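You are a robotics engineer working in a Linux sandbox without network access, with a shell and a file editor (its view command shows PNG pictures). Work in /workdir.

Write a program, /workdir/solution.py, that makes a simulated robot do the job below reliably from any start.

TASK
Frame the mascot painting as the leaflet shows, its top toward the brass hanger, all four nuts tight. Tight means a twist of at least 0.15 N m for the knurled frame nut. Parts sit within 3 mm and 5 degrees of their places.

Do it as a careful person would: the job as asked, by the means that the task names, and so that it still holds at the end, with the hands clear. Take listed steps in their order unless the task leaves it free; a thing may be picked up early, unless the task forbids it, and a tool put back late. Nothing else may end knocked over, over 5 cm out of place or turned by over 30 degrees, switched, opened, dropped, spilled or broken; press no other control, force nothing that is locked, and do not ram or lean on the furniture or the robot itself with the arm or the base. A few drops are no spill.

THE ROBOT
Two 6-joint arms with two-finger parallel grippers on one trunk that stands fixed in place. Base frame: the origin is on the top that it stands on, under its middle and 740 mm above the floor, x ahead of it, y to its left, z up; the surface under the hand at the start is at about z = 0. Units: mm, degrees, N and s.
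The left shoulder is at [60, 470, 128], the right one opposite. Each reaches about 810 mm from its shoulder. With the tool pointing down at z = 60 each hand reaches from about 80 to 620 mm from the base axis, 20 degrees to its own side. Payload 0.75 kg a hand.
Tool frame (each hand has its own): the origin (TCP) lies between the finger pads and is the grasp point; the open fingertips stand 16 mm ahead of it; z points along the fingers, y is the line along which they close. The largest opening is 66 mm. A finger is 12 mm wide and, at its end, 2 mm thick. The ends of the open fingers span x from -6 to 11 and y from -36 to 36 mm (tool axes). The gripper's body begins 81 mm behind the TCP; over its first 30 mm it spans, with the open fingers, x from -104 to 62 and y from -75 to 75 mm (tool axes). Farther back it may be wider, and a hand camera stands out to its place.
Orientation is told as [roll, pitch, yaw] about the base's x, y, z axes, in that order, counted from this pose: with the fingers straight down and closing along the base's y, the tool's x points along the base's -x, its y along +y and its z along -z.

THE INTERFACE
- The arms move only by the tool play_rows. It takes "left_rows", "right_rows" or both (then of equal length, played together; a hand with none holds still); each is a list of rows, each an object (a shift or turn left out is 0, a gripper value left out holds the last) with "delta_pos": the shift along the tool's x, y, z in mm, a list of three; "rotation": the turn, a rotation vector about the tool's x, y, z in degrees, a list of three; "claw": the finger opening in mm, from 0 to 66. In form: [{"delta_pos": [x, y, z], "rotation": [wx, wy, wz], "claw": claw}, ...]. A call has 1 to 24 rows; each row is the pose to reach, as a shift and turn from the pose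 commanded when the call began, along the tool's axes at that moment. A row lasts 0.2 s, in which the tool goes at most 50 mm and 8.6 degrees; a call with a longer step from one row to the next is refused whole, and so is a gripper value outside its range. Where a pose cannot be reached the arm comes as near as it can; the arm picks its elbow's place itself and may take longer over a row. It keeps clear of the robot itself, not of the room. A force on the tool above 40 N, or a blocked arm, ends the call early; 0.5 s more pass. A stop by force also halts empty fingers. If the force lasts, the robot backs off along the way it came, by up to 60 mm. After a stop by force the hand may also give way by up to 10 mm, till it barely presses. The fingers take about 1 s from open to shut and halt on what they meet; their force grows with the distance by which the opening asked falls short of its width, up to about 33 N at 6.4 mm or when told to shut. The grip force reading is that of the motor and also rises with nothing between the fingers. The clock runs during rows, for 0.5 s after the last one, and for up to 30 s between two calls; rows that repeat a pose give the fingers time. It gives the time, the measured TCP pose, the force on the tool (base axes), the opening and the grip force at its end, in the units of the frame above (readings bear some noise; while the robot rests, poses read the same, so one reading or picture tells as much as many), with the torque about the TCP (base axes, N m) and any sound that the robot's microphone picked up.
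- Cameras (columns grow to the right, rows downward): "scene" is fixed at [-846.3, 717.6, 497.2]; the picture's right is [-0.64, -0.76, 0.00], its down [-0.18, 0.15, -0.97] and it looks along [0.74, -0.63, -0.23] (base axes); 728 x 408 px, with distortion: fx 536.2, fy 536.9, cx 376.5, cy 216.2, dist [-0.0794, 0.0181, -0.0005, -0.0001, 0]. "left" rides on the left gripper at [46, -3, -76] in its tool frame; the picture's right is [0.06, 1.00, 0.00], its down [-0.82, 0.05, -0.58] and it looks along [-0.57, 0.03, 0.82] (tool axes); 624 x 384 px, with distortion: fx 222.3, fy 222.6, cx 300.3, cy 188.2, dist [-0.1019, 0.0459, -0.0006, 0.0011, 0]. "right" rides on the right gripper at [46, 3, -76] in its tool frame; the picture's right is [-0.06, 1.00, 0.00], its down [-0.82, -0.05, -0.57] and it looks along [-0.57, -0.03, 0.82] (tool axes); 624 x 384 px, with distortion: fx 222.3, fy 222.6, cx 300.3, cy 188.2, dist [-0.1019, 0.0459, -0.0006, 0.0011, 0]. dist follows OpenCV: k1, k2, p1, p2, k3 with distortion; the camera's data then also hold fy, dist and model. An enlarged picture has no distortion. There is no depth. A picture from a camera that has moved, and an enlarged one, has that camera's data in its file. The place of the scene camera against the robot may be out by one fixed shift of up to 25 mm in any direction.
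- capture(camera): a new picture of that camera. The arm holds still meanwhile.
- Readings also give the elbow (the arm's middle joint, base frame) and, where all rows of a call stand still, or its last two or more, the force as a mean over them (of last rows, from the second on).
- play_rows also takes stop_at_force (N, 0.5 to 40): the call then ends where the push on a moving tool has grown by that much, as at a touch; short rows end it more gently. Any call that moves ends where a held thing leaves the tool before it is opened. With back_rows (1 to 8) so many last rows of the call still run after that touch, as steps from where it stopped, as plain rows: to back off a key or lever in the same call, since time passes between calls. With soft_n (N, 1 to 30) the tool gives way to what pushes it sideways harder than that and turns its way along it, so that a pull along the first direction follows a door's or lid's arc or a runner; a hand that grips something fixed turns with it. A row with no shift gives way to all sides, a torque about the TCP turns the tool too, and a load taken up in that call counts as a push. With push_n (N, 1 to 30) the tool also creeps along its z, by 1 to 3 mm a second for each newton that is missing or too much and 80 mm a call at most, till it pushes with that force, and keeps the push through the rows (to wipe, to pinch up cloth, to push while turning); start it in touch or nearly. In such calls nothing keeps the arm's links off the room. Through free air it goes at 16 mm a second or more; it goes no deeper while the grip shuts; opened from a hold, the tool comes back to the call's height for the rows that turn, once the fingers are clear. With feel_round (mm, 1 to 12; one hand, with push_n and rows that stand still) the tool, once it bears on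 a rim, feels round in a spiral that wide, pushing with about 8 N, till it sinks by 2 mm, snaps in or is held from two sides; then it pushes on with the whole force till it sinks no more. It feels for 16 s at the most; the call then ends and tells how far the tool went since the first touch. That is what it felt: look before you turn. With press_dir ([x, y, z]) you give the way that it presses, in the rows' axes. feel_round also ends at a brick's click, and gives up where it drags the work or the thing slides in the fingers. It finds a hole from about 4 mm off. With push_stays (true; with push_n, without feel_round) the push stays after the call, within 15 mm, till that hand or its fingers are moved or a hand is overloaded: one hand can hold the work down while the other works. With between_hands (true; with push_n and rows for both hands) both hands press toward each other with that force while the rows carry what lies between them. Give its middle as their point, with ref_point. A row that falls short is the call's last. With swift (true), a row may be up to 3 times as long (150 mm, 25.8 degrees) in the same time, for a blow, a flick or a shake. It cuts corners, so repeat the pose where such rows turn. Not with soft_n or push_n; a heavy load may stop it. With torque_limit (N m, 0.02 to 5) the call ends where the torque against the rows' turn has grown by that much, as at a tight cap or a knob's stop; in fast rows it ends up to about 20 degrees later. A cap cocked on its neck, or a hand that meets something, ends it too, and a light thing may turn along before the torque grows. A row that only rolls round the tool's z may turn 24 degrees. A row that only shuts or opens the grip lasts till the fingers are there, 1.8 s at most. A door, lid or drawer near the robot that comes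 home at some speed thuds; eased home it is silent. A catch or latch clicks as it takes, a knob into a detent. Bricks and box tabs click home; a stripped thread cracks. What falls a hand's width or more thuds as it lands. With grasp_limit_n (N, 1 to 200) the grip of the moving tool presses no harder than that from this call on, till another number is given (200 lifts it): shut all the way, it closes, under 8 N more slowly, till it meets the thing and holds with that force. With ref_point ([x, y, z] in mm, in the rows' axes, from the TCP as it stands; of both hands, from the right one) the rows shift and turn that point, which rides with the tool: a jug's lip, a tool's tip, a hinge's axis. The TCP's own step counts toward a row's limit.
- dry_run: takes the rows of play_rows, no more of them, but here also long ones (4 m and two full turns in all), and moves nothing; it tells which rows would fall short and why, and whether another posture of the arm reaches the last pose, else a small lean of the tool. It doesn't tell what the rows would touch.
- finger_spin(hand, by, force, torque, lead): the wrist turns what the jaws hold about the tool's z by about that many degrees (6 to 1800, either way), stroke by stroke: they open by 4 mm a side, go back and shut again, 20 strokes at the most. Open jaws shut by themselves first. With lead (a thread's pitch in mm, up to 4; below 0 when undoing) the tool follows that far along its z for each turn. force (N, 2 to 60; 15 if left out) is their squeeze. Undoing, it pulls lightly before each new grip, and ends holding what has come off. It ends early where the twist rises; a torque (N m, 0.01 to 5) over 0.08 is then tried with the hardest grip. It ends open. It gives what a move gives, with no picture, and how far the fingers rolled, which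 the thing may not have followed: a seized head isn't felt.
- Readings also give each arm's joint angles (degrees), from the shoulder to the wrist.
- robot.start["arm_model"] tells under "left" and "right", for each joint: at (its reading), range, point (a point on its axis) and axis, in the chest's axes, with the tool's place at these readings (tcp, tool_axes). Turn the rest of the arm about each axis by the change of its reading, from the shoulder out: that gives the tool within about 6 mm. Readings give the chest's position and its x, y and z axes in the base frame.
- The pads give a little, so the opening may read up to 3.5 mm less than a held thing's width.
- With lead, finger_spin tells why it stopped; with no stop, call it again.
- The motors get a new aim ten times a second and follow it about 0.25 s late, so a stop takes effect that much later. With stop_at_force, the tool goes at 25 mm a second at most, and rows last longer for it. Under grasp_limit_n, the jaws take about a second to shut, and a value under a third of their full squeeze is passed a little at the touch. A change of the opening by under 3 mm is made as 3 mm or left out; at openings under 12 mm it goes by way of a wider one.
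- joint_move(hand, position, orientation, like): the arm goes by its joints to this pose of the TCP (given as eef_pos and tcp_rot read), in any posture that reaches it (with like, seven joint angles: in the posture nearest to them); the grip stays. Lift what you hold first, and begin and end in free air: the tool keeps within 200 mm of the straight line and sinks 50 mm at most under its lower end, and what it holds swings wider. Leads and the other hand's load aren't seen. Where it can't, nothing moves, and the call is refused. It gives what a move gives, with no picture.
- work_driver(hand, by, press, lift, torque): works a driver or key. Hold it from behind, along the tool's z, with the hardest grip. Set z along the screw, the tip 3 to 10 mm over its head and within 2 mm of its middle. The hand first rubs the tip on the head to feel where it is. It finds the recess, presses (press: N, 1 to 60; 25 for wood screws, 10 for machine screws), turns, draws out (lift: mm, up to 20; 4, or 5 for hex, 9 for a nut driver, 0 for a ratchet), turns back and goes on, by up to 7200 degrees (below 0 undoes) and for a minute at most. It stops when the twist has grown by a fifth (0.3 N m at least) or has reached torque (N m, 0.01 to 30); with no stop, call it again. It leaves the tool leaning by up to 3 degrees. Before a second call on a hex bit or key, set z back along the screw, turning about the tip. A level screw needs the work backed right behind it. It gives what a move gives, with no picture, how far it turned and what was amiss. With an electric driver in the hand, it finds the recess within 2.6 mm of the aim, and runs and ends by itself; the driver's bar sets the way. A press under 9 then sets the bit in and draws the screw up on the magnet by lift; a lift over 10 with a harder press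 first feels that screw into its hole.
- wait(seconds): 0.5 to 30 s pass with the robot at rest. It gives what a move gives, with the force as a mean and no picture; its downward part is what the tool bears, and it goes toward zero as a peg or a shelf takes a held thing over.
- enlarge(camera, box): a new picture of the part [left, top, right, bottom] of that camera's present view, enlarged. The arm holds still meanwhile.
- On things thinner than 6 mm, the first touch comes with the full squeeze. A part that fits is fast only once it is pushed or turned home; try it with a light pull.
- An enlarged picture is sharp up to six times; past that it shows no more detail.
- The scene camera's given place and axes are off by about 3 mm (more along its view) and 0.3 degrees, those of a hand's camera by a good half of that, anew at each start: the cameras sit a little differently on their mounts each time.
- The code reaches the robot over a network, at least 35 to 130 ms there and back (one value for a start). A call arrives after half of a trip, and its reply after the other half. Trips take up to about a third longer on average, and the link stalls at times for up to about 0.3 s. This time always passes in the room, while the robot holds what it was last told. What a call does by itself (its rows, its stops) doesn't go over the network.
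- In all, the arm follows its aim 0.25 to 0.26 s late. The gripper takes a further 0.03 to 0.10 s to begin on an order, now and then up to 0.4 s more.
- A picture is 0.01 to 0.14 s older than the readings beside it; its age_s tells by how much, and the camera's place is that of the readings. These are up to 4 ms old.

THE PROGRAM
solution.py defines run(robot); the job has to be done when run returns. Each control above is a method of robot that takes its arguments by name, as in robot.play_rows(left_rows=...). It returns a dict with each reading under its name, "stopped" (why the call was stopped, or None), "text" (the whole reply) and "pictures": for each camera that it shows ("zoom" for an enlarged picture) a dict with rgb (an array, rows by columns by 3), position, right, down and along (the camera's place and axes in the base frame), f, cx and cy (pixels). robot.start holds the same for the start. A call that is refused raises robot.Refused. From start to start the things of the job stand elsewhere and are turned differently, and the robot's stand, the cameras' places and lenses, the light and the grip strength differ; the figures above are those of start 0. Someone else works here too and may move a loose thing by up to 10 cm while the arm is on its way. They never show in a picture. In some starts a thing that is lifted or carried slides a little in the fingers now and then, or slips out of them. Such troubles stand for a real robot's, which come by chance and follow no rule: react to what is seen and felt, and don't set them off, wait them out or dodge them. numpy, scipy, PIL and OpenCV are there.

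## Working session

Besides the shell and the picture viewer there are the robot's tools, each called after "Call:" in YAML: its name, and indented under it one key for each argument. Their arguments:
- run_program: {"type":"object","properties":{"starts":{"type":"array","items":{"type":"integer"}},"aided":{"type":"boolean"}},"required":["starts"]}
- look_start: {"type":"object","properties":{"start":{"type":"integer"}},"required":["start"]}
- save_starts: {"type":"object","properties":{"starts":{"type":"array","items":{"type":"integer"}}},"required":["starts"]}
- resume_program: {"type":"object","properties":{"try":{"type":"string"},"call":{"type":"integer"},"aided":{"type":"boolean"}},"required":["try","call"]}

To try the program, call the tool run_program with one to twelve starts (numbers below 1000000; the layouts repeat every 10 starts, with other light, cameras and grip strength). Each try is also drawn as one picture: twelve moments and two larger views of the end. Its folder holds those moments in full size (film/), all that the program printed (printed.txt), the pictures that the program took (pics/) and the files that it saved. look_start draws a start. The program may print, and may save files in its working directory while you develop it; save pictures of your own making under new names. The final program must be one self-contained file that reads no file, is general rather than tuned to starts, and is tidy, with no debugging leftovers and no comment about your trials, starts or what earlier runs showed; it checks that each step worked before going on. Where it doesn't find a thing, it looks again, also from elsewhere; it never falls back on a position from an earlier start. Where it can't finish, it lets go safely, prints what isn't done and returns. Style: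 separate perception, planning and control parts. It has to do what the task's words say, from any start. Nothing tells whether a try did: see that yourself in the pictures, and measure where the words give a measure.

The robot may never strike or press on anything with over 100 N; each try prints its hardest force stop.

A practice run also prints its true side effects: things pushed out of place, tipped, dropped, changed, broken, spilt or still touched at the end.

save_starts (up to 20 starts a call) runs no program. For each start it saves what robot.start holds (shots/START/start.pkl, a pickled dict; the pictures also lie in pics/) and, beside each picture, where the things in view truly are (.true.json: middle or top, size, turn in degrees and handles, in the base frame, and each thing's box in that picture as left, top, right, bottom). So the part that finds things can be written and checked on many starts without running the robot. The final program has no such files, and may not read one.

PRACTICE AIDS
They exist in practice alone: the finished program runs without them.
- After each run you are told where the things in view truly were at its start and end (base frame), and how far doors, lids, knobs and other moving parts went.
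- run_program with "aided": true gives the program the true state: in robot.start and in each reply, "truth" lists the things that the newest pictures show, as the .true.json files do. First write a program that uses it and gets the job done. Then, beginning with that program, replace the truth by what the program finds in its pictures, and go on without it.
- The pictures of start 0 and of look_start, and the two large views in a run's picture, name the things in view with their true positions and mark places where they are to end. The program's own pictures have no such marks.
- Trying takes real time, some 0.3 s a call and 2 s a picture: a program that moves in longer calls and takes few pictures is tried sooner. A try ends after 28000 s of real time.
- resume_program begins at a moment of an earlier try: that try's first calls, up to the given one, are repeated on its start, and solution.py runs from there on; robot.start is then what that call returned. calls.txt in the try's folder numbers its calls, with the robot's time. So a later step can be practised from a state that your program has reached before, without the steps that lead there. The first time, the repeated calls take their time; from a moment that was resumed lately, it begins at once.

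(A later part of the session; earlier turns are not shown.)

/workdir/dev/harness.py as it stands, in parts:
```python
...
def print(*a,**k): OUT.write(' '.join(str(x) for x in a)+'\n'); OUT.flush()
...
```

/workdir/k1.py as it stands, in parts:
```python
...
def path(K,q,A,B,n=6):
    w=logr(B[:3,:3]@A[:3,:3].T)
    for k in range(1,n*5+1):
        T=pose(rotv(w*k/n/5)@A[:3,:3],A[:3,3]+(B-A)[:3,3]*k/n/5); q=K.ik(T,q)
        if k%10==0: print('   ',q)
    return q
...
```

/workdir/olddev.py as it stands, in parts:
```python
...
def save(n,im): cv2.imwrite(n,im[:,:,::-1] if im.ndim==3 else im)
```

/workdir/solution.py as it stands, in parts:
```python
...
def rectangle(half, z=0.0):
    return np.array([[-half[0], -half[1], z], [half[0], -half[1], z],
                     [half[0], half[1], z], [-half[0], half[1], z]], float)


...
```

View /workdir/runs/073_start182/film.png

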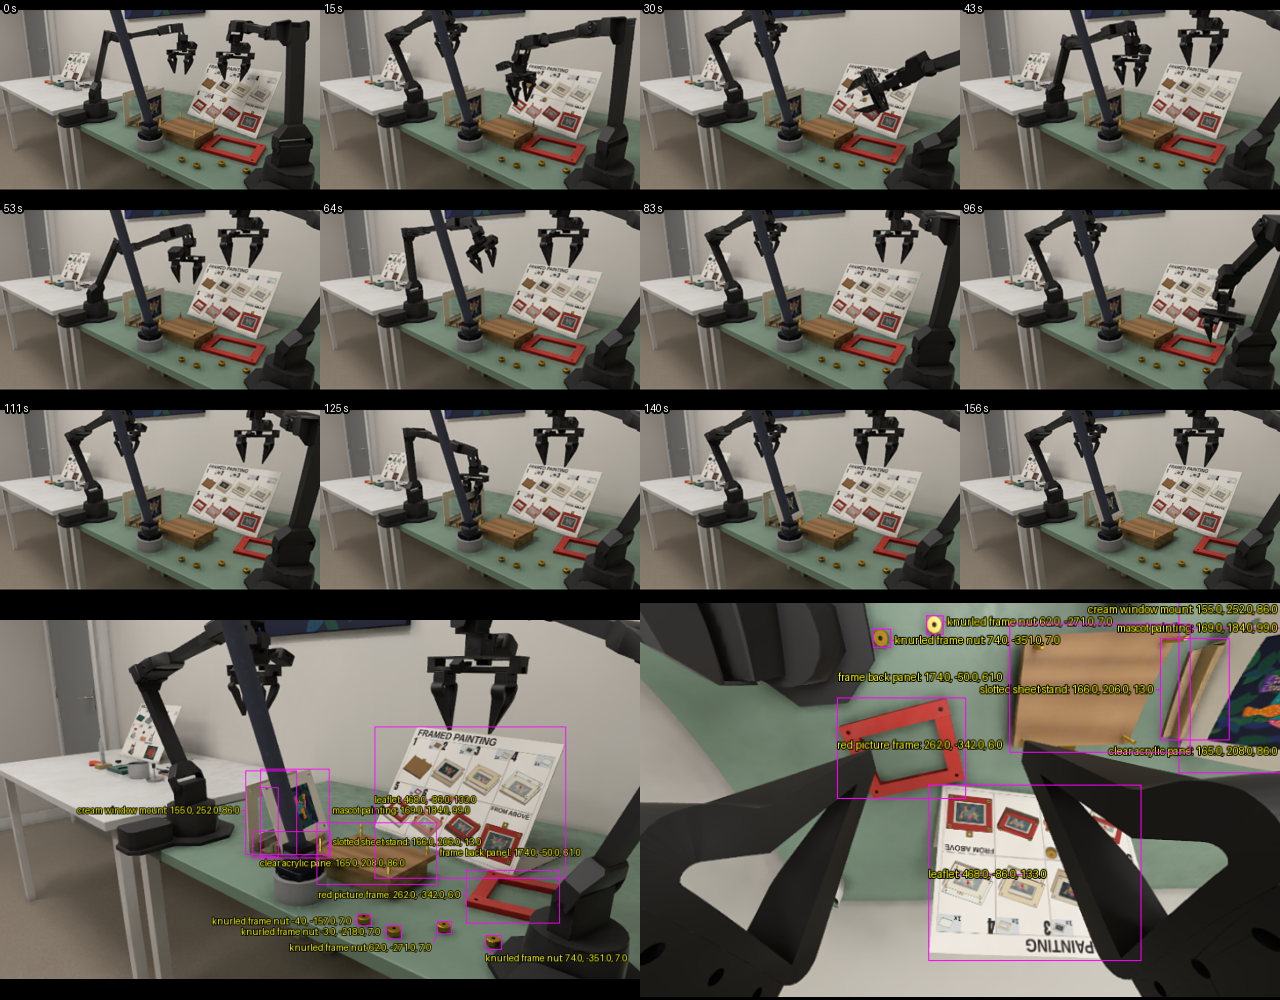

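View /workdir/runs/073_start191/film.png

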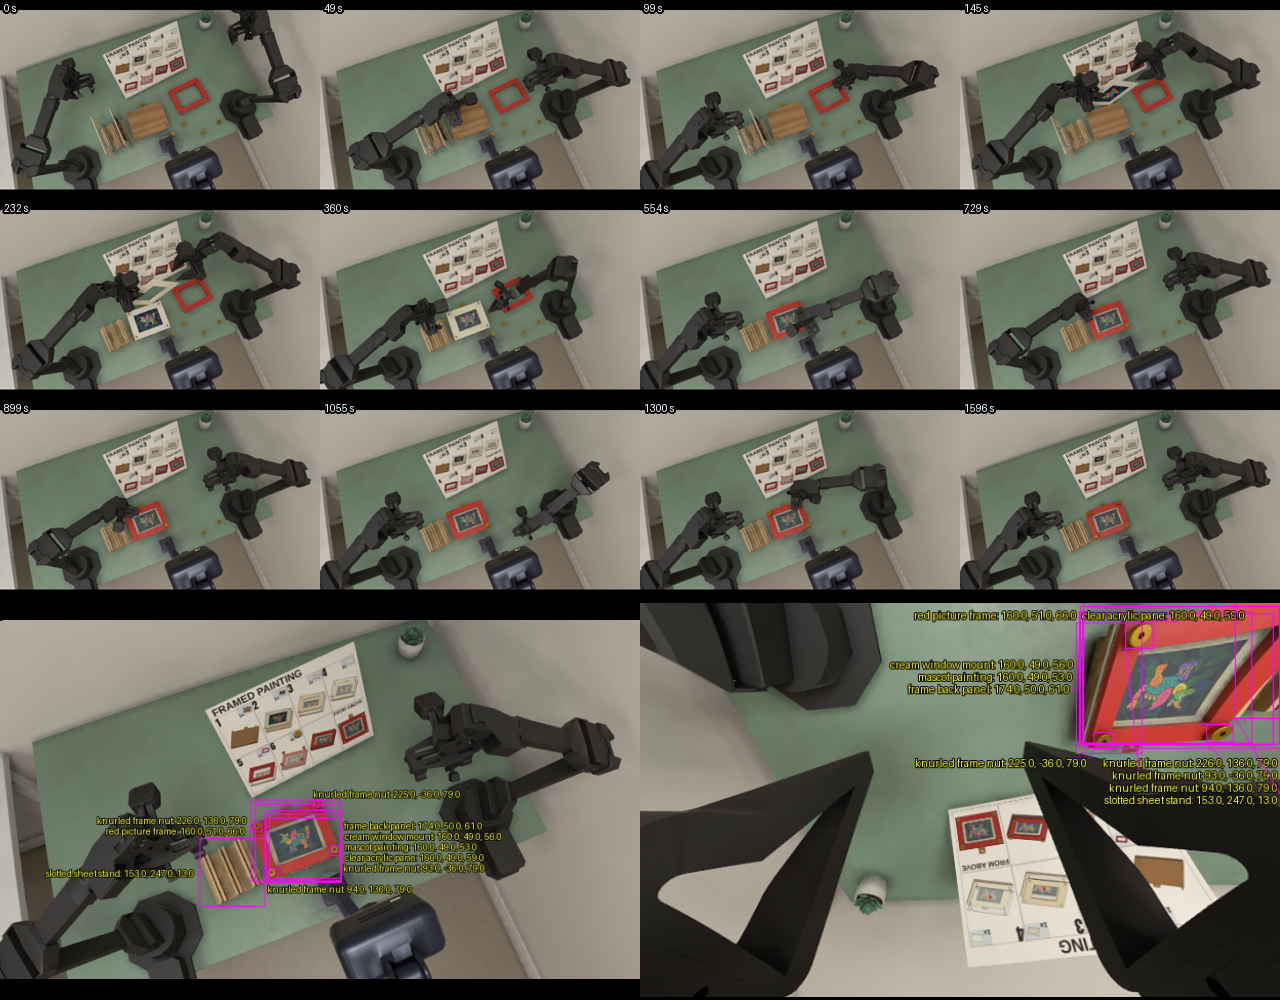

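```bash
cd /workdir && cmp solution.py final_073.py && echo same && python3 - <<'E'
from PIL import Image, ImageDraw
n=['099','101','104','115','117','121']
W=Image.new('RGB',(624*2,384*3))
for i,k in enumerate(n):
    im=Image.open(f'runs/073_start182/pics/{k}_left.png').convert('RGB')
    ImageDraw.Draw(im).text((5,5),k,fill=(255,255,0))
    W.paste(im,(624*(i%2),384*(i//2)))
W.save('/tmp/m182.png')
E
for s in 182 183 184 185 186 187 188 189 190 191; do echo "$s: $(tail -1 runs/073_start$s/calls.txt) | jm $(grep -c joint_move runs/073_start$s/calls.txt) | $(cat runs/073_start$s/printed.txt | tr '\n' ' ' | cut -c1-200)"; cmp runs/073_start$s/solution.py solution.py; done; python3 lint.py; grep -nE "open\(|pickle|truth|imwrite|\.save\(" solution.py | head
```

```text
same
182: 113 156.2 s play_rows | jm 3 | Stopped, because the stand isn't where it was. Not done: the painting isn't on the studs, the mount isn't on the studs, the pane isn't on the studs, the frame isn't on the studs, 4 of the nuts aren't 
183: 895 1423.0 s play_rows | jm 6 | The painting is framed and all four nuts are tight. 
184: 903 1507.2 s play_rows | jm 6 | The painting is framed and all four nuts are tight. 
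185: 935 1536.9 s play_rows | jm 7 | The painting is framed and all four nuts are tight. 
186: 968 1697.2 s play_rows | jm 6 | The painting is framed and all four nuts are tight. 
187: 936 1572.0 s play_rows | jm 7 | The painting is framed and all four nuts are tight. 
188: 1077 1715.7 s play_rows | jm 6 | The painting is framed and all four nuts are tight. 
189: 886 1484.7 s play_rows | jm 6 | The painting is framed and all four nuts are tight. 
190: 1161 1891.7 s play_rows | jm 6 | The painting is framed and all four nuts are tight. 
191: 1005 1596.0 s play_rows | jm 6 | The painting is framed and all four nuts are tight. 
undefined set()
long lines []
```

View /tmp/m182.png

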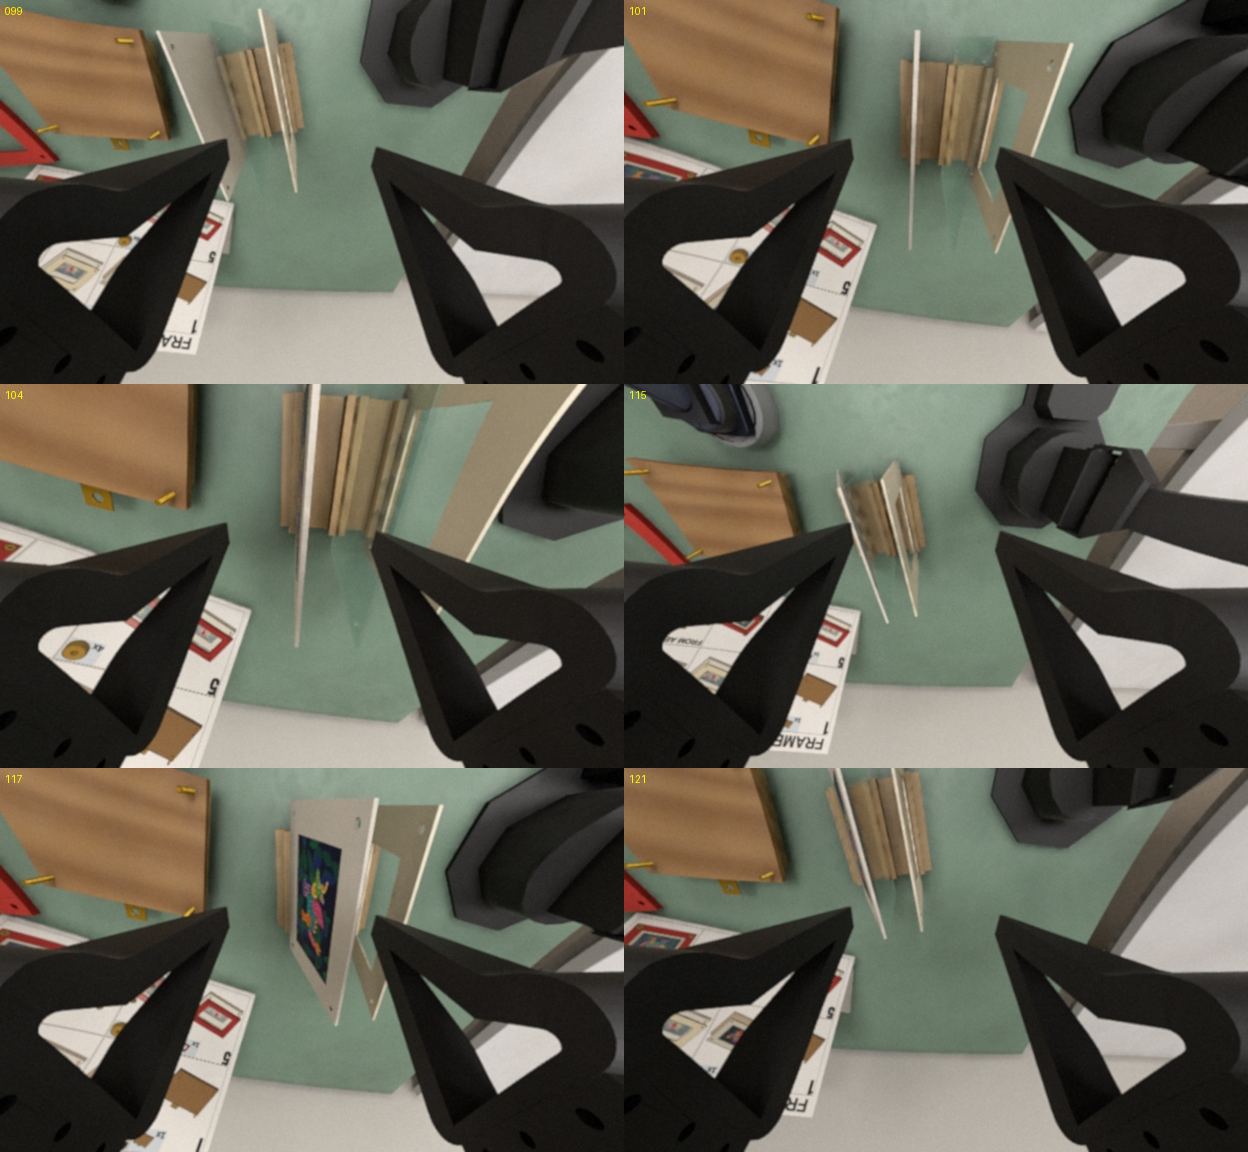

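```bash
cd /workdir && for s in 183 184 185 186 187 188 189 190 191; do echo "$s: $(grep joint_move runs/073_start$s/calls.txt | awk '{printf "%s@%ss ",$1,$2}') pics $(ls runs/073_start$s/pics/*.png | wc -l)"; done; grep -n "joint_move" solution.py; cat slips.py | head -40; grep -n "^def \|^class \|    def " solution.py | awk -F: '{printf "%s:%s; ",$1,$2}' | sed 's/    def //g; s/def //g' | cut -c1-7000
```

```text
183: 1@0.8s 2@1.6s 404@660.9s 534@864.5s 653@1061.4s 787@1301.9s  pics 220
184: 1@0.8s 2@1.6s 381@624.5s 535@888.4s 690@1156.3s 835@1434.2s  pics 209
185: 1@0.8s 2@1.5s 418@666.0s 598@971.9s 643@1021.5s 745@1212.7s 891@1487.6s  pics 203
186: 1@0.8s 2@1.6s 503@849.1s 634@1095.4s 752@1308.9s 896@1611.0s  pics 214
187: 1@0.8s 2@1.6s 408@687.0s 536@929.9s 655@1140.4s 722@1217.4s 873@1497.6s  pics 212
188: 1@0.8s 2@1.6s 460@765.2s 638@1048.1s 768@1271.0s 1002@1627.6s  pics 258
189: 1@0.8s 2@1.6s 401@659.6s 530@881.0s 656@1126.3s 819@1407.8s  pics 211
190: 1@0.8s 2@1.6s 595@947.2s 735@1177.7s 903@1452.2s 1044@1760.5s  pics 266
191: 1@0.8s 2@1.6s 385@621.0s 556@922.5s 826@1296.5s 960@1543.9s  pics 224
1512:            self.call("joint_move", hand=self.side, position=self.command[:3, 3].tolist(), orientation=angles.tolist(),
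import pickle,glob,sys,numpy as np
np.set_printoptions(suppress=True,precision=0,linewidth=200)
for d in sorted(sum([glob.glob('runs/%s_*'%a) for a in sys.argv[1:]],[])):
    try: st,log,V=pickle.load(open(d+'/log.pkl','rb'))
    except Exception: continue
    for i,(n,kw,r) in enumerate(log):
        if isinstance(r,dict) and r.get('stopped') and 'held thing' in r['stopped']:
            side='left' if 'left_rows' in kw else 'right'
            print(d[5:],i+1,side,np.array(r[side+'_eef_pos']),[l for l in r['text'].split('\n') if 'ound' in l or 'thud' in l])
            def tr(rng):
                o={}
                for j in rng:
                    if 0<=j<len(log) and isinstance(log[j][2],dict):
                        for t in log[j][2].get('truth') or []: o.setdefault((t['name'],tuple(t['centre'])),(j+1,t['yaw'],t['tilt']))
                return o
            a=tr(range(i-60,i)); b=tr(range(i,i+22))
            for k in b:
                if not any(k[0]==q[0] and np.linalg.norm(np.subtract(k[1],q[1]))<4 for q in a): print('    ',k,b[k])
25:class Failure(Exception); 29:require(condition, complaint); 34:unit(v); 39:turn(vector); 44:turn_of(matrix); 49:pose(place=(0, 0, 0), rotation=None); 57:flat_pose(place, yaw); 61:heading(vector); 65:yaw_of(frame); 69:levelled(frame, height); 73:angle_between(a, b); 77:inverse(frame); 81:carry(frame, points); 86:shifted(frame, shift); 91:swung(frame, point, vector); 96:step(six); 101:step_between(first, second); 107:tool_pose(place, pointing, side); 114:down_pose(place, yaw=0.0, pitch=0.0); 118:rectangle(half, z=0.0); 123:box(half, low, high); 127:lattice(xs, ys, zs); 131:around(point, radius); 146:class ArmModel; 149:__init__(self, start, side); 166:chain(self, joints); 176:read_pose(self, joints); 179:rolled(self, joints, roll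); 183:solve(self, goal, near); 196:refine(self, tool, joints); 201:weight_torques(self, joints); 208:joint_errors(self, joints, errors=None, torques=None); 213:true_pose(self, joints, errors=None, torques=None); 216:slope(self, joints, point); 221:mount(self, errors=None); 225:joints_for(self, goal, near); 235:camera_pose(picture); 257:class Plate; 260:__init__(self, name, thickness, colour, window=None, picture=None); 274:seat_height(part); 279:face_height(part); 283:seat_of(panel, part); 294:resting_height(nut); 300:is_upright(nut); 304:is_on_stud(nut, panel); 308:in_slot(slot); 325:class View; 328:__init__(self, picture, camera, hue=TABLE_HUE, mount=None, opening=0.0); 344:_straighten(self, dist, border=20); 345:    matrix(); 355:eye(self); 358:depth(self, points); 361:project(self, points); 365:on_level(self, pixels, height); 371:hide(self, corners); 376:hide_bold_edges(self); 382:shows(self, points); 385:hues(self); 390:mask(self, name); 408:share(self, name, points); 414:read_pixels(image, pixels, how=cv2.INTER_LINEAR); 421:table_hue(view); 432:class Edges; 435:__init__(self, middle, along, out, length); 438:__add__(self, other); 441:__radd__(self, _); 444:arrays(self); 447:only(self, keep); 450:moved(self, shift); 453:carried(self, frame); 456:flipped(self); 459:facing(self, eye); 463:line_edges(first, last, out, spacing=8.0); 472:rectangle_edges(half, spacing=8.0); 477:circle(radius, count); 482:circle_edges(centre, radius, count); 487:outline(contour, thickness, eye); 493:near_rim(contour, thickness, eye); 497:flank_edges(foot, height, radius, eye, spacing=4.0); 503:find_edges(view, frame, edges, colour, reach, faint); 533:class Fit; 536:__init__(self, frame, information, in_sight, matched); 541:fit_edges(views, model, guess, spread, reaches, begin=None, faint=2.5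); 555:    misses(trial); 571:fit_nearby(view, model, guess, spread, reach, pitch, reaches); 578:top_map(views, colour, height, low, high, cell); 590:search_flat(views, colour, height, half, window=None, low=(-200, -650), high=(620, 550), yaws=range(-90, 90, 5)); 608:search_standing(views, samples, centre, reach, yaws); 630:search_rectangles(view, frame, halves, reach, swing); 663:panel_outline(eye); 667:stud_edges(eye, lowest); 677:bare_panel(eye); 681:aim_at_panel(view, panel); 697:sight_bare_panel(view, panel); 707:calibrate(sightings, panel); 724:panel_at(values); 727:disagreements(values); 746:class Calibration; 749:__init__(self, panel); 752:use(self, model, view); 761:doubtful(self, limit); 764:review(self); 771:without_hanger(view, panel, margin=3); 776:without_panel(view, panel, riser, top); 784:without_layer(view, layer, margin=25); 791:search_stand(views, opaque, centre, reach, yaws); 801:standing_sheet(part, eye); 812:fit_stand(view, guess, sheets); 820:unhidden(edges, eye); 826:sheet_edges(eye); 830:rough(eye); 834:fine(eye); 842:fit_standing_sheet(view, part, guess); 846:plate_model(part, holes=True); 848:model(eye); 861:stack_model(top); 866:model(eye); 872:fit_stack(view, guess, top, reach=12, swing=6); 881:find_stack(view, near, top); 887:model(eye); 893:fit_studs(view, guess, level); 895:studs(eye); 905:fit_corner(view, guess, top); 914:fit_stud(view, corner, top); 916:stud(eye); 922:is_bare(view, stud); 927:fit_layer(view, part, guess, reach, swing); 944:find_layer(view, part, guess, reach, swing); 954:border_hues(view, sheet); 961:frame_outline(eye); 965:fit_frame(views, guess); 974:find_frame(views); 980:find_fallen_frame(views, panel); 988:class FreeTable; 992:__init__(self, views); 999:gaps(self, points); 1006:find_nuts(views, height=0.0, low=(-140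, -560), high=(480, 60)); 1013:mean(image, where); 1027:nut_model(eye); 1033:search_nut(view, nut, reach); 1050:fit_nut(view, guess, reach, rise, lean); 1056:is_nut(view, fit); 1062:find_resting_nut(view, place, reach); 1074:find_nut_again(view, guess, reach, rise); 1083:nuts_on_stack(view, panel, tight); 1086:stands_at(place, reach); 1090:shares(image, places, radius); 1149:straight_path(model, joints, goals, shift, angle); 1166:joint_path(model, first, last, shift, angle); 1174:free_path(model, first, last, shift, angle); 1176:clearance(path); 1179:wide(joints); 1191:posture_for(model, goal); 1202:upright_posture(model, place); 1209:reaches_well(model, place); 1217:hand_pieces(opening); 1230:class Room; 1233:__init__(self, table=None); 1241:add_box(self, frame, half, low, high); 1244:add_frame(self, frame, low, high); 1249:add_panel(self, panel, riser, top); 1259:add_nuts(self, places); 1263:gaps(self, points); 1274:clearance(self, tools, opening); 1279:backed(tool, distance); 1284:over_studs(panel, part, gap, tilt); 1290:beside_studs(panel, part); 1295:fallen_sheet_grip(panel, overhang); 1300:stud_misses(panel, part, layer); 1305:rail_lane(panel); 1310:in_lane(panel, points); 1315:frame_approach(grip); 1319:has_room(model, room, grip); 1325:can_lift(model, room, frame, margin); 1331:can_slide(room, frame, goal); 1336:frame_shifts(model, room, frame, lane); 1351:stack_grip(panel); 1356:drift_between(first, second); 1361:stack_shifts(riser, nut); 1367:fingertip_level(tool); 1371:nut_grip(yaw, tilt, slant=0, aside=0, height=NUT_HEIGHT / 2); 1378:righting(nut, grip); 1388:nut_approach(grip); 1394:nut_grips(model, room, nut); 1412:nut_rests(model, place, nut, grip); 1426:free_places(room, shape, near, margin); 1433:roll_range(model, joints); 1458:class Arm; 1461:__init__(self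, robot, side); 1473:tool(self); 1477:goal(self); 1481:roll_angle(self); 1484:read(self, reply); 1491:ask(self, control, **arguments); 1497:call(self, control, **arguments); 1503:command_for(self, joints); 1507:take_over(self); 1515:rows_for(self, path, claw=None); 1520:play(self, path, claw=None, **options); 1536:can_reach(self, way, claw, spare=6); 1546:follow(self, path, **options); 1555:move(self, *goals, pace=ROW_SHIFT, **options); 1562:travel(self, goal, **options); 1569:shake(self); 1574:settle(self, within); 1582:centre(self, points, within, tries=12); 1595:raised(self, joints, point, height); 1599:poise(self, contact, points, gap, within); 1607:lower(self, point, drop, pace=1.5); 1613:stir(self, radius); 1618:roll(self, angle, pace=23.0, **options); 1623:swing(self, point, angle, **options); 1628:swing_to_stop(self, point, angle, 
```

```bash
cd /workdir && sed -n 1484,1556p solution.py && cat > /tmp/sheet.py <<'E'
import sys,glob,os
from PIL import Image, ImageDraw
def pics(s):
    d=f'runs/073_start{s}'
    calls=[l.split() for l in open(d+'/calls.txt') if l[0].isdigit()]
    caps=[(int(c[0]),float(c[1])) for c in calls if c[3] in('capture','enlarge')]
    fs=sorted([f for f in glob.glob(d+'/pics/*.png') if not os.path.basename(f).startswith('000')],key=lambda f:int(os.path.basename(f).split('_')[0]))
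    assert len(fs)==len(caps),(len(fs),len(caps))
    return list(zip(caps,fs))
out=sys.argv[1]; items=[]
for a in sys.argv[2:]:
    s,lo,hi,*st=a.split(':'); st=int(st[0]) if st else 1
    items+=[(s,c,f) for c,f in pics(s) if float(lo)<=c[1]<=float(hi)][::st]
n=6; w,h=260,160
W=Image.new('RGB',(w*n,h*((len(items)+n-1)//n)))
for i,(s,c,f) in enumerate(items):
    im=Image.open(f).convert('RGB').resize((w,h))
    D=ImageDraw.Draw(im); D.rectangle((0,0,130,12),fill=(0,0,0)); D.text((2,0),f'{s} {c[1]:.0f}s {os.path.basename(f)[:-4]}',fill=(255,255,0))
    W.paste(im,(w*(i%n),h*(i//n)))
W.save(out); print(len(items))
E
python3 /tmp/sheet.py /tmp/s1.png 185:975:1110 187:1145:1330; python3 /tmp/sheet.py /tmp/s2.png 190:130:760:3; python3 /tmp/sheet.py /tmp/s3.png 186:130:660:3;  python3 /tmp/sheet.py /tmp/s4.png 191:925:1120:2 188:1275:1480:2
```

```text
    def read(self, reply):
        rotation = Rotation.from_euler("xyz", reply[self.side + "_tcp_rot"], degrees=True).as_matrix() @ TOOL_DOWN
        self.joints = self.model.refine(pose(reply[self.side + "_eef_pos"], rotation),
                                        np.array(reply[self.side + "_joint angles"])[JOINTS])
        self.opening = reply[self.side + "_grip_width"]
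        self.torque = np.array(reply[self.side + "_ft_torque"])

    def ask(self, control, **arguments):
        try:
            return getattr(self.robot, control)(**arguments)
        except self.robot.Refused as refusal:
            raise Failure(f"{control} was refused: {refusal}") from refusal

    def call(self, control, **arguments):
        reply = self.ask(control, **arguments)
        self.read(reply)
        self.partner.read(reply)
        return reply

    def command_for(self, joints):
        """The pose to ask for so that the soft joints come to rest at these readings."""
        return self.model.read_pose(joints + self.lead - np.r_[0, SAG * self.model.weight_torques(joints), 0])

    def take_over(self):
        """Goes on from where a stop has left the arm."""
        self.goal_joints, self.command = self.joints, self.command_for(self.joints)
        angles = Rotation.from_matrix(self.command[:3, :3] @ TOOL_DOWN).as_euler("xyz", degrees=True)
        with suppress(Failure):
            self.call("joint_move", hand=self.side, position=self.command[:3, 3].tolist(), orientation=angles.tolist(),
                      like=np.insert(self.joints, 2, 0.0).tolist())

    def rows_for(self, path, claw=None):
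        steps = [step_between(self.command, self.command_for(joints)).tolist() for joints in path]
        fingers = {} if claw is None else {"claw": float(claw)}
        return {self.side + "_rows": [dict(delta_pos=six[:3], rotation=six[3:], **fingers) for six in steps]}

    def play(self, path, claw=None, **options):
        """Plays joint readings, one a row. True if a torque limit has ended that."""
        for first in range(0, len(path), CALL_ROWS):
            part = path[first:first + CALL_ROWS]
            reply = self.call("play_rows", **self.rows_for(part, claw), **options)
            self.goal_joints, self.command = part[-1], self.command_for(part[-1])
            if reply["stopped"] or "out of reach" in reply["text"]:
                self.take_over()
                why = reply["stopped"] or "out of reach"
                if "torque grew" in why:
                    return True
                if "left the tool" in why:
                    self.way_back = []
                raise Failure(f"the {self.side} arm was stopped: {why}")
        return False

    def can_reach(self, way, claw, spare=6):
        """Whether the robot would let the hand go down through poses, with room to spare round the last two."""
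        goals = way + [shifted(goal, offset) for goal in way[-2:] for offset in circle(spare, 6)]
        path = [posture_for(self.model, goal) for goal in goals]
        with suppress(Failure):
            require(all(joints is not None for joints in path), "no posture reaches that far")
            rolling = np.linspace(self.goal_joints, np.r_[self.goal_joints[:5], path[0][5]], 4)[1:]
            return "fall short" not in self.ask("dry_run", **self.rows_for([*rolling, *path], claw))["text"]
        return False

    def follow(self, path, **options):
        """Plays a path with each joint asked ahead by its drag, and leaves the joints slack at the end."""
        last, lean, pushed = self.goal_joints, np.zeros(6), []
        for joints in path:
            lean = np.clip(lean + (joints - last) / 0.2, -1, 1)
            pushed.append(joints + lean * DRAG)
            last = joints
        return self.play(pushed + [pushed[-1], last], **options)

    def move(self, *goals, pace=ROW_SHIFT, **options):
        """Goes through poses along straight lines, by at most `pace` mm a row."""
62
32
27
43
```

View /tmp/s1.png

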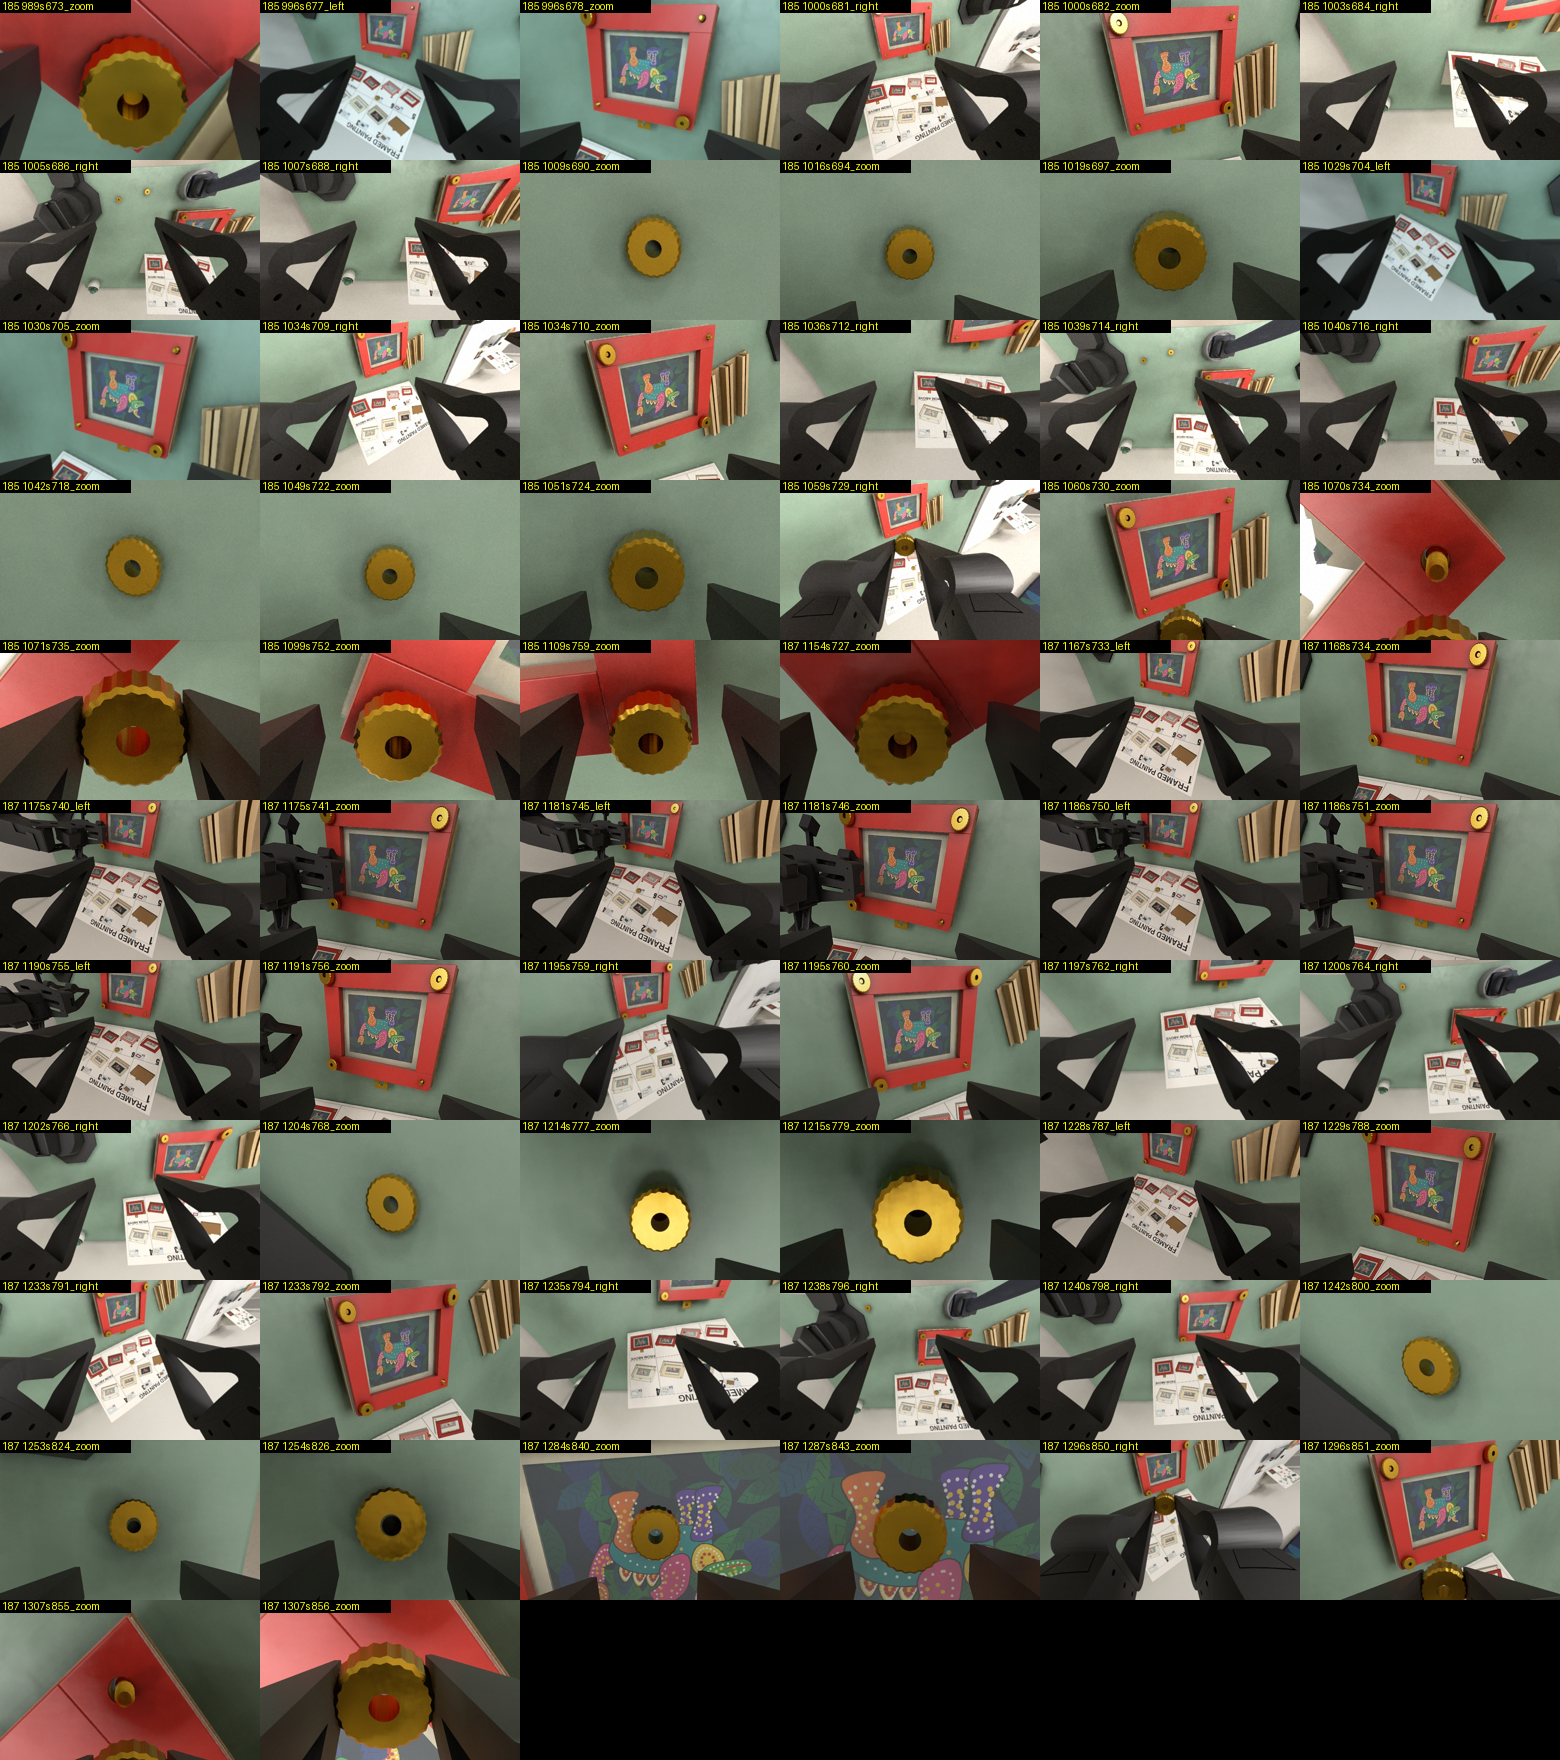

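View /tmp/s2.png

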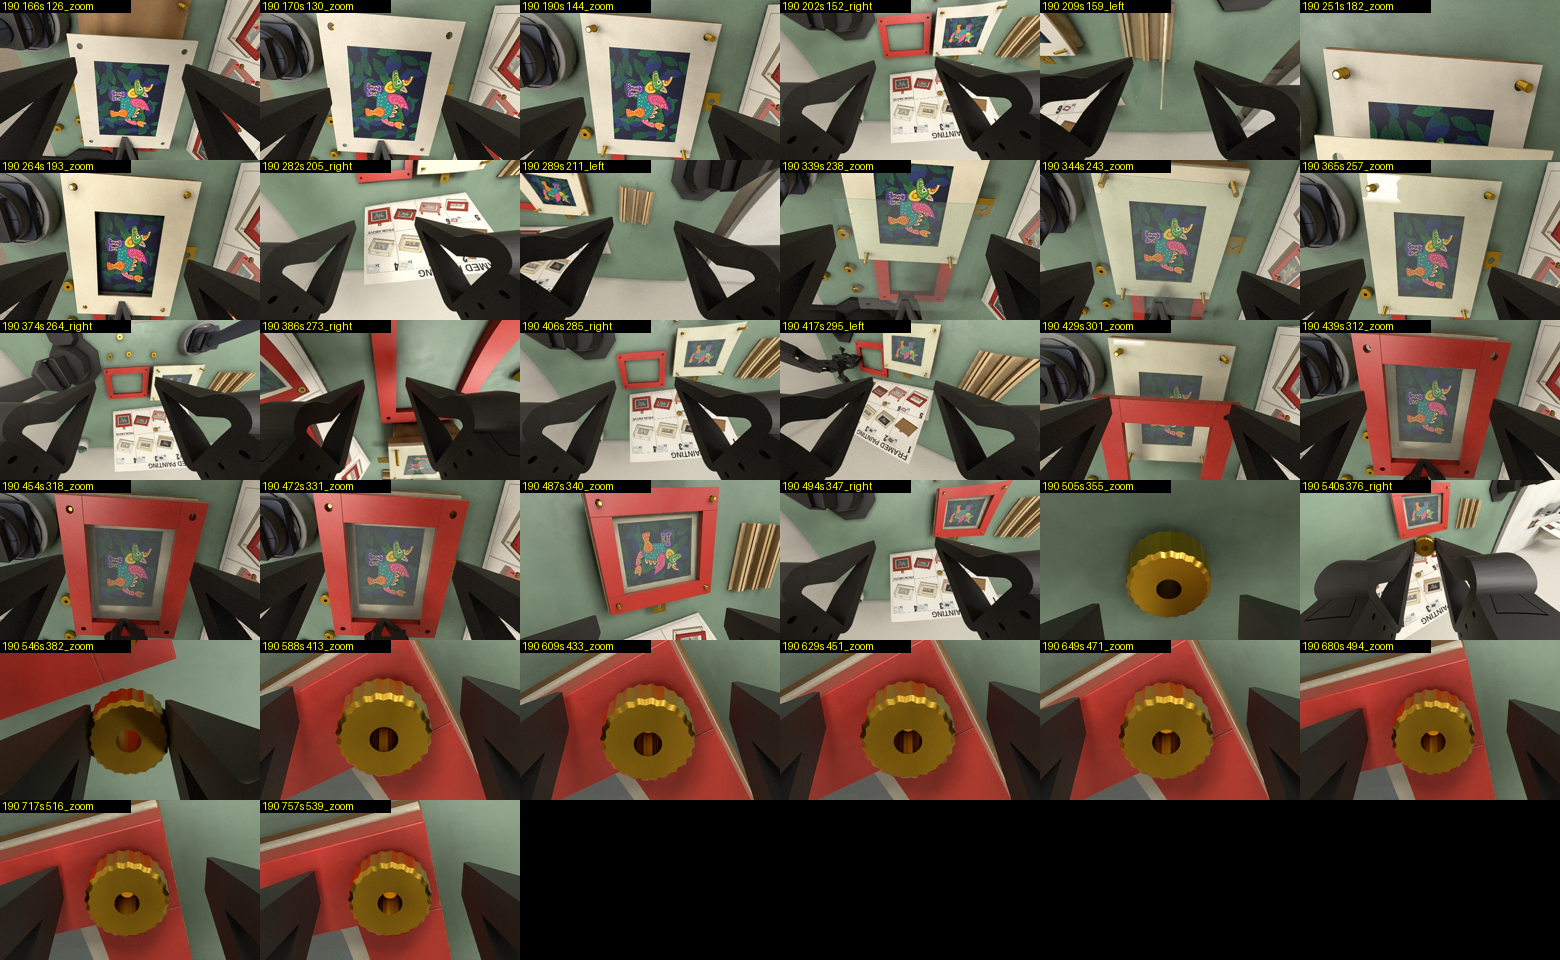

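View /tmp/s3.png

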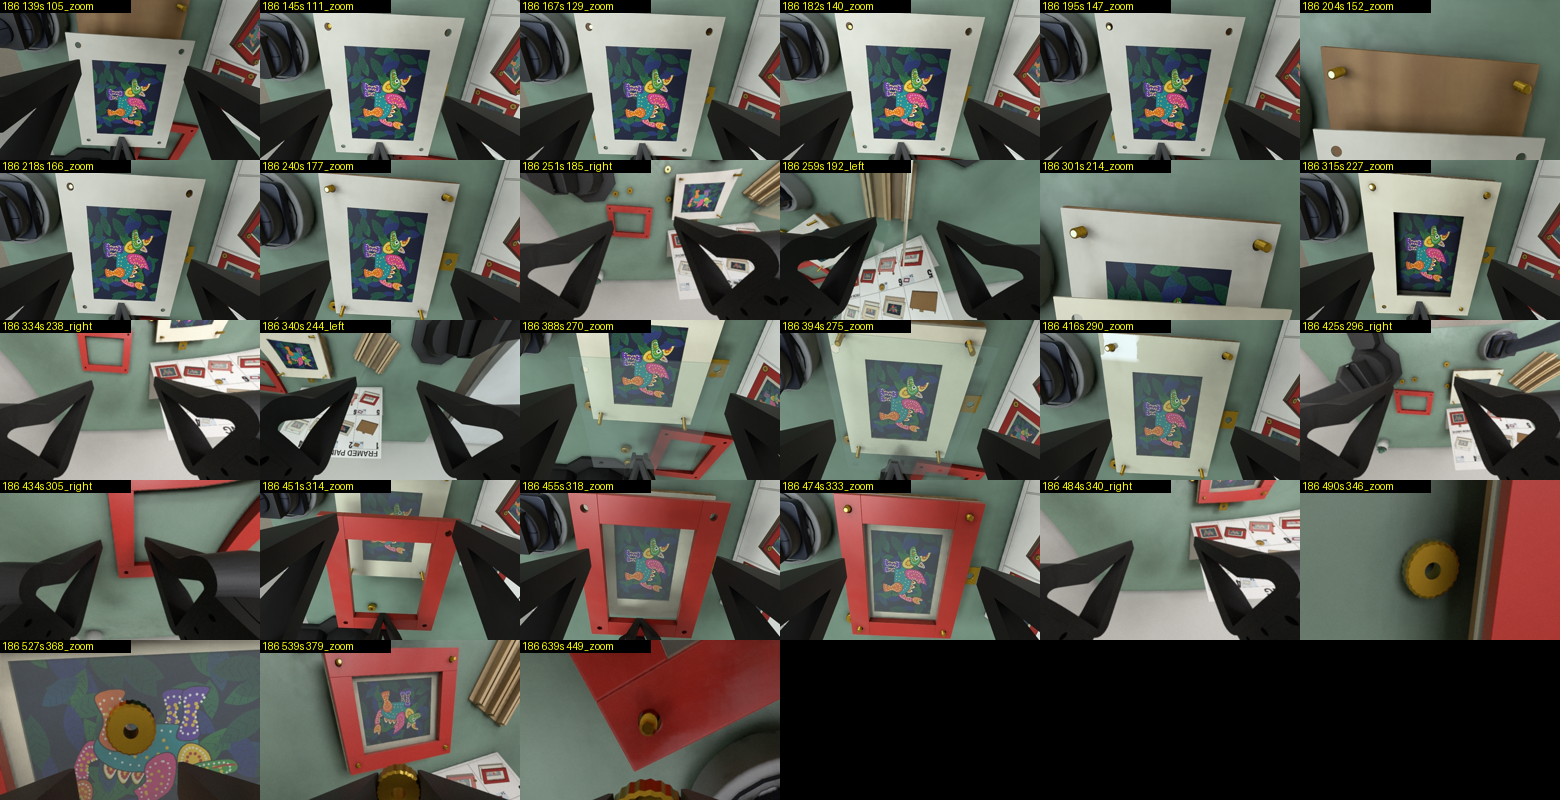

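View /tmp/s4.png

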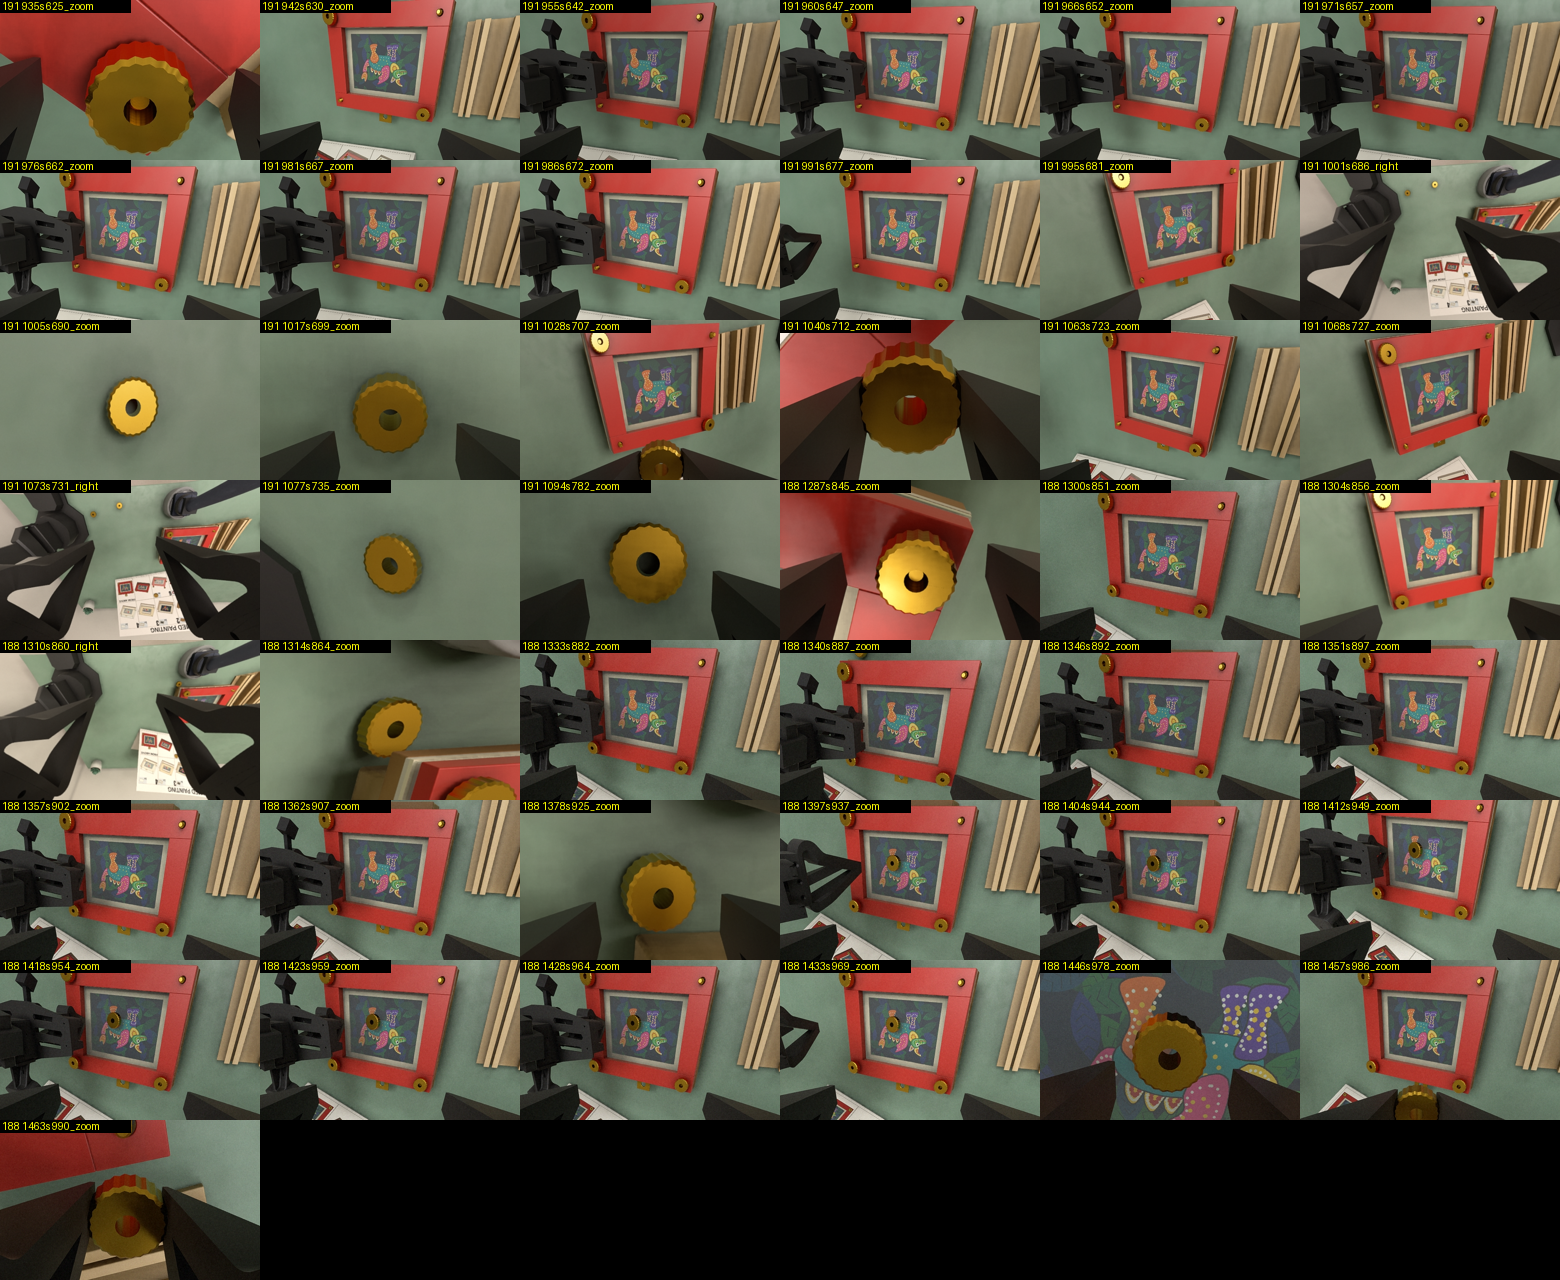

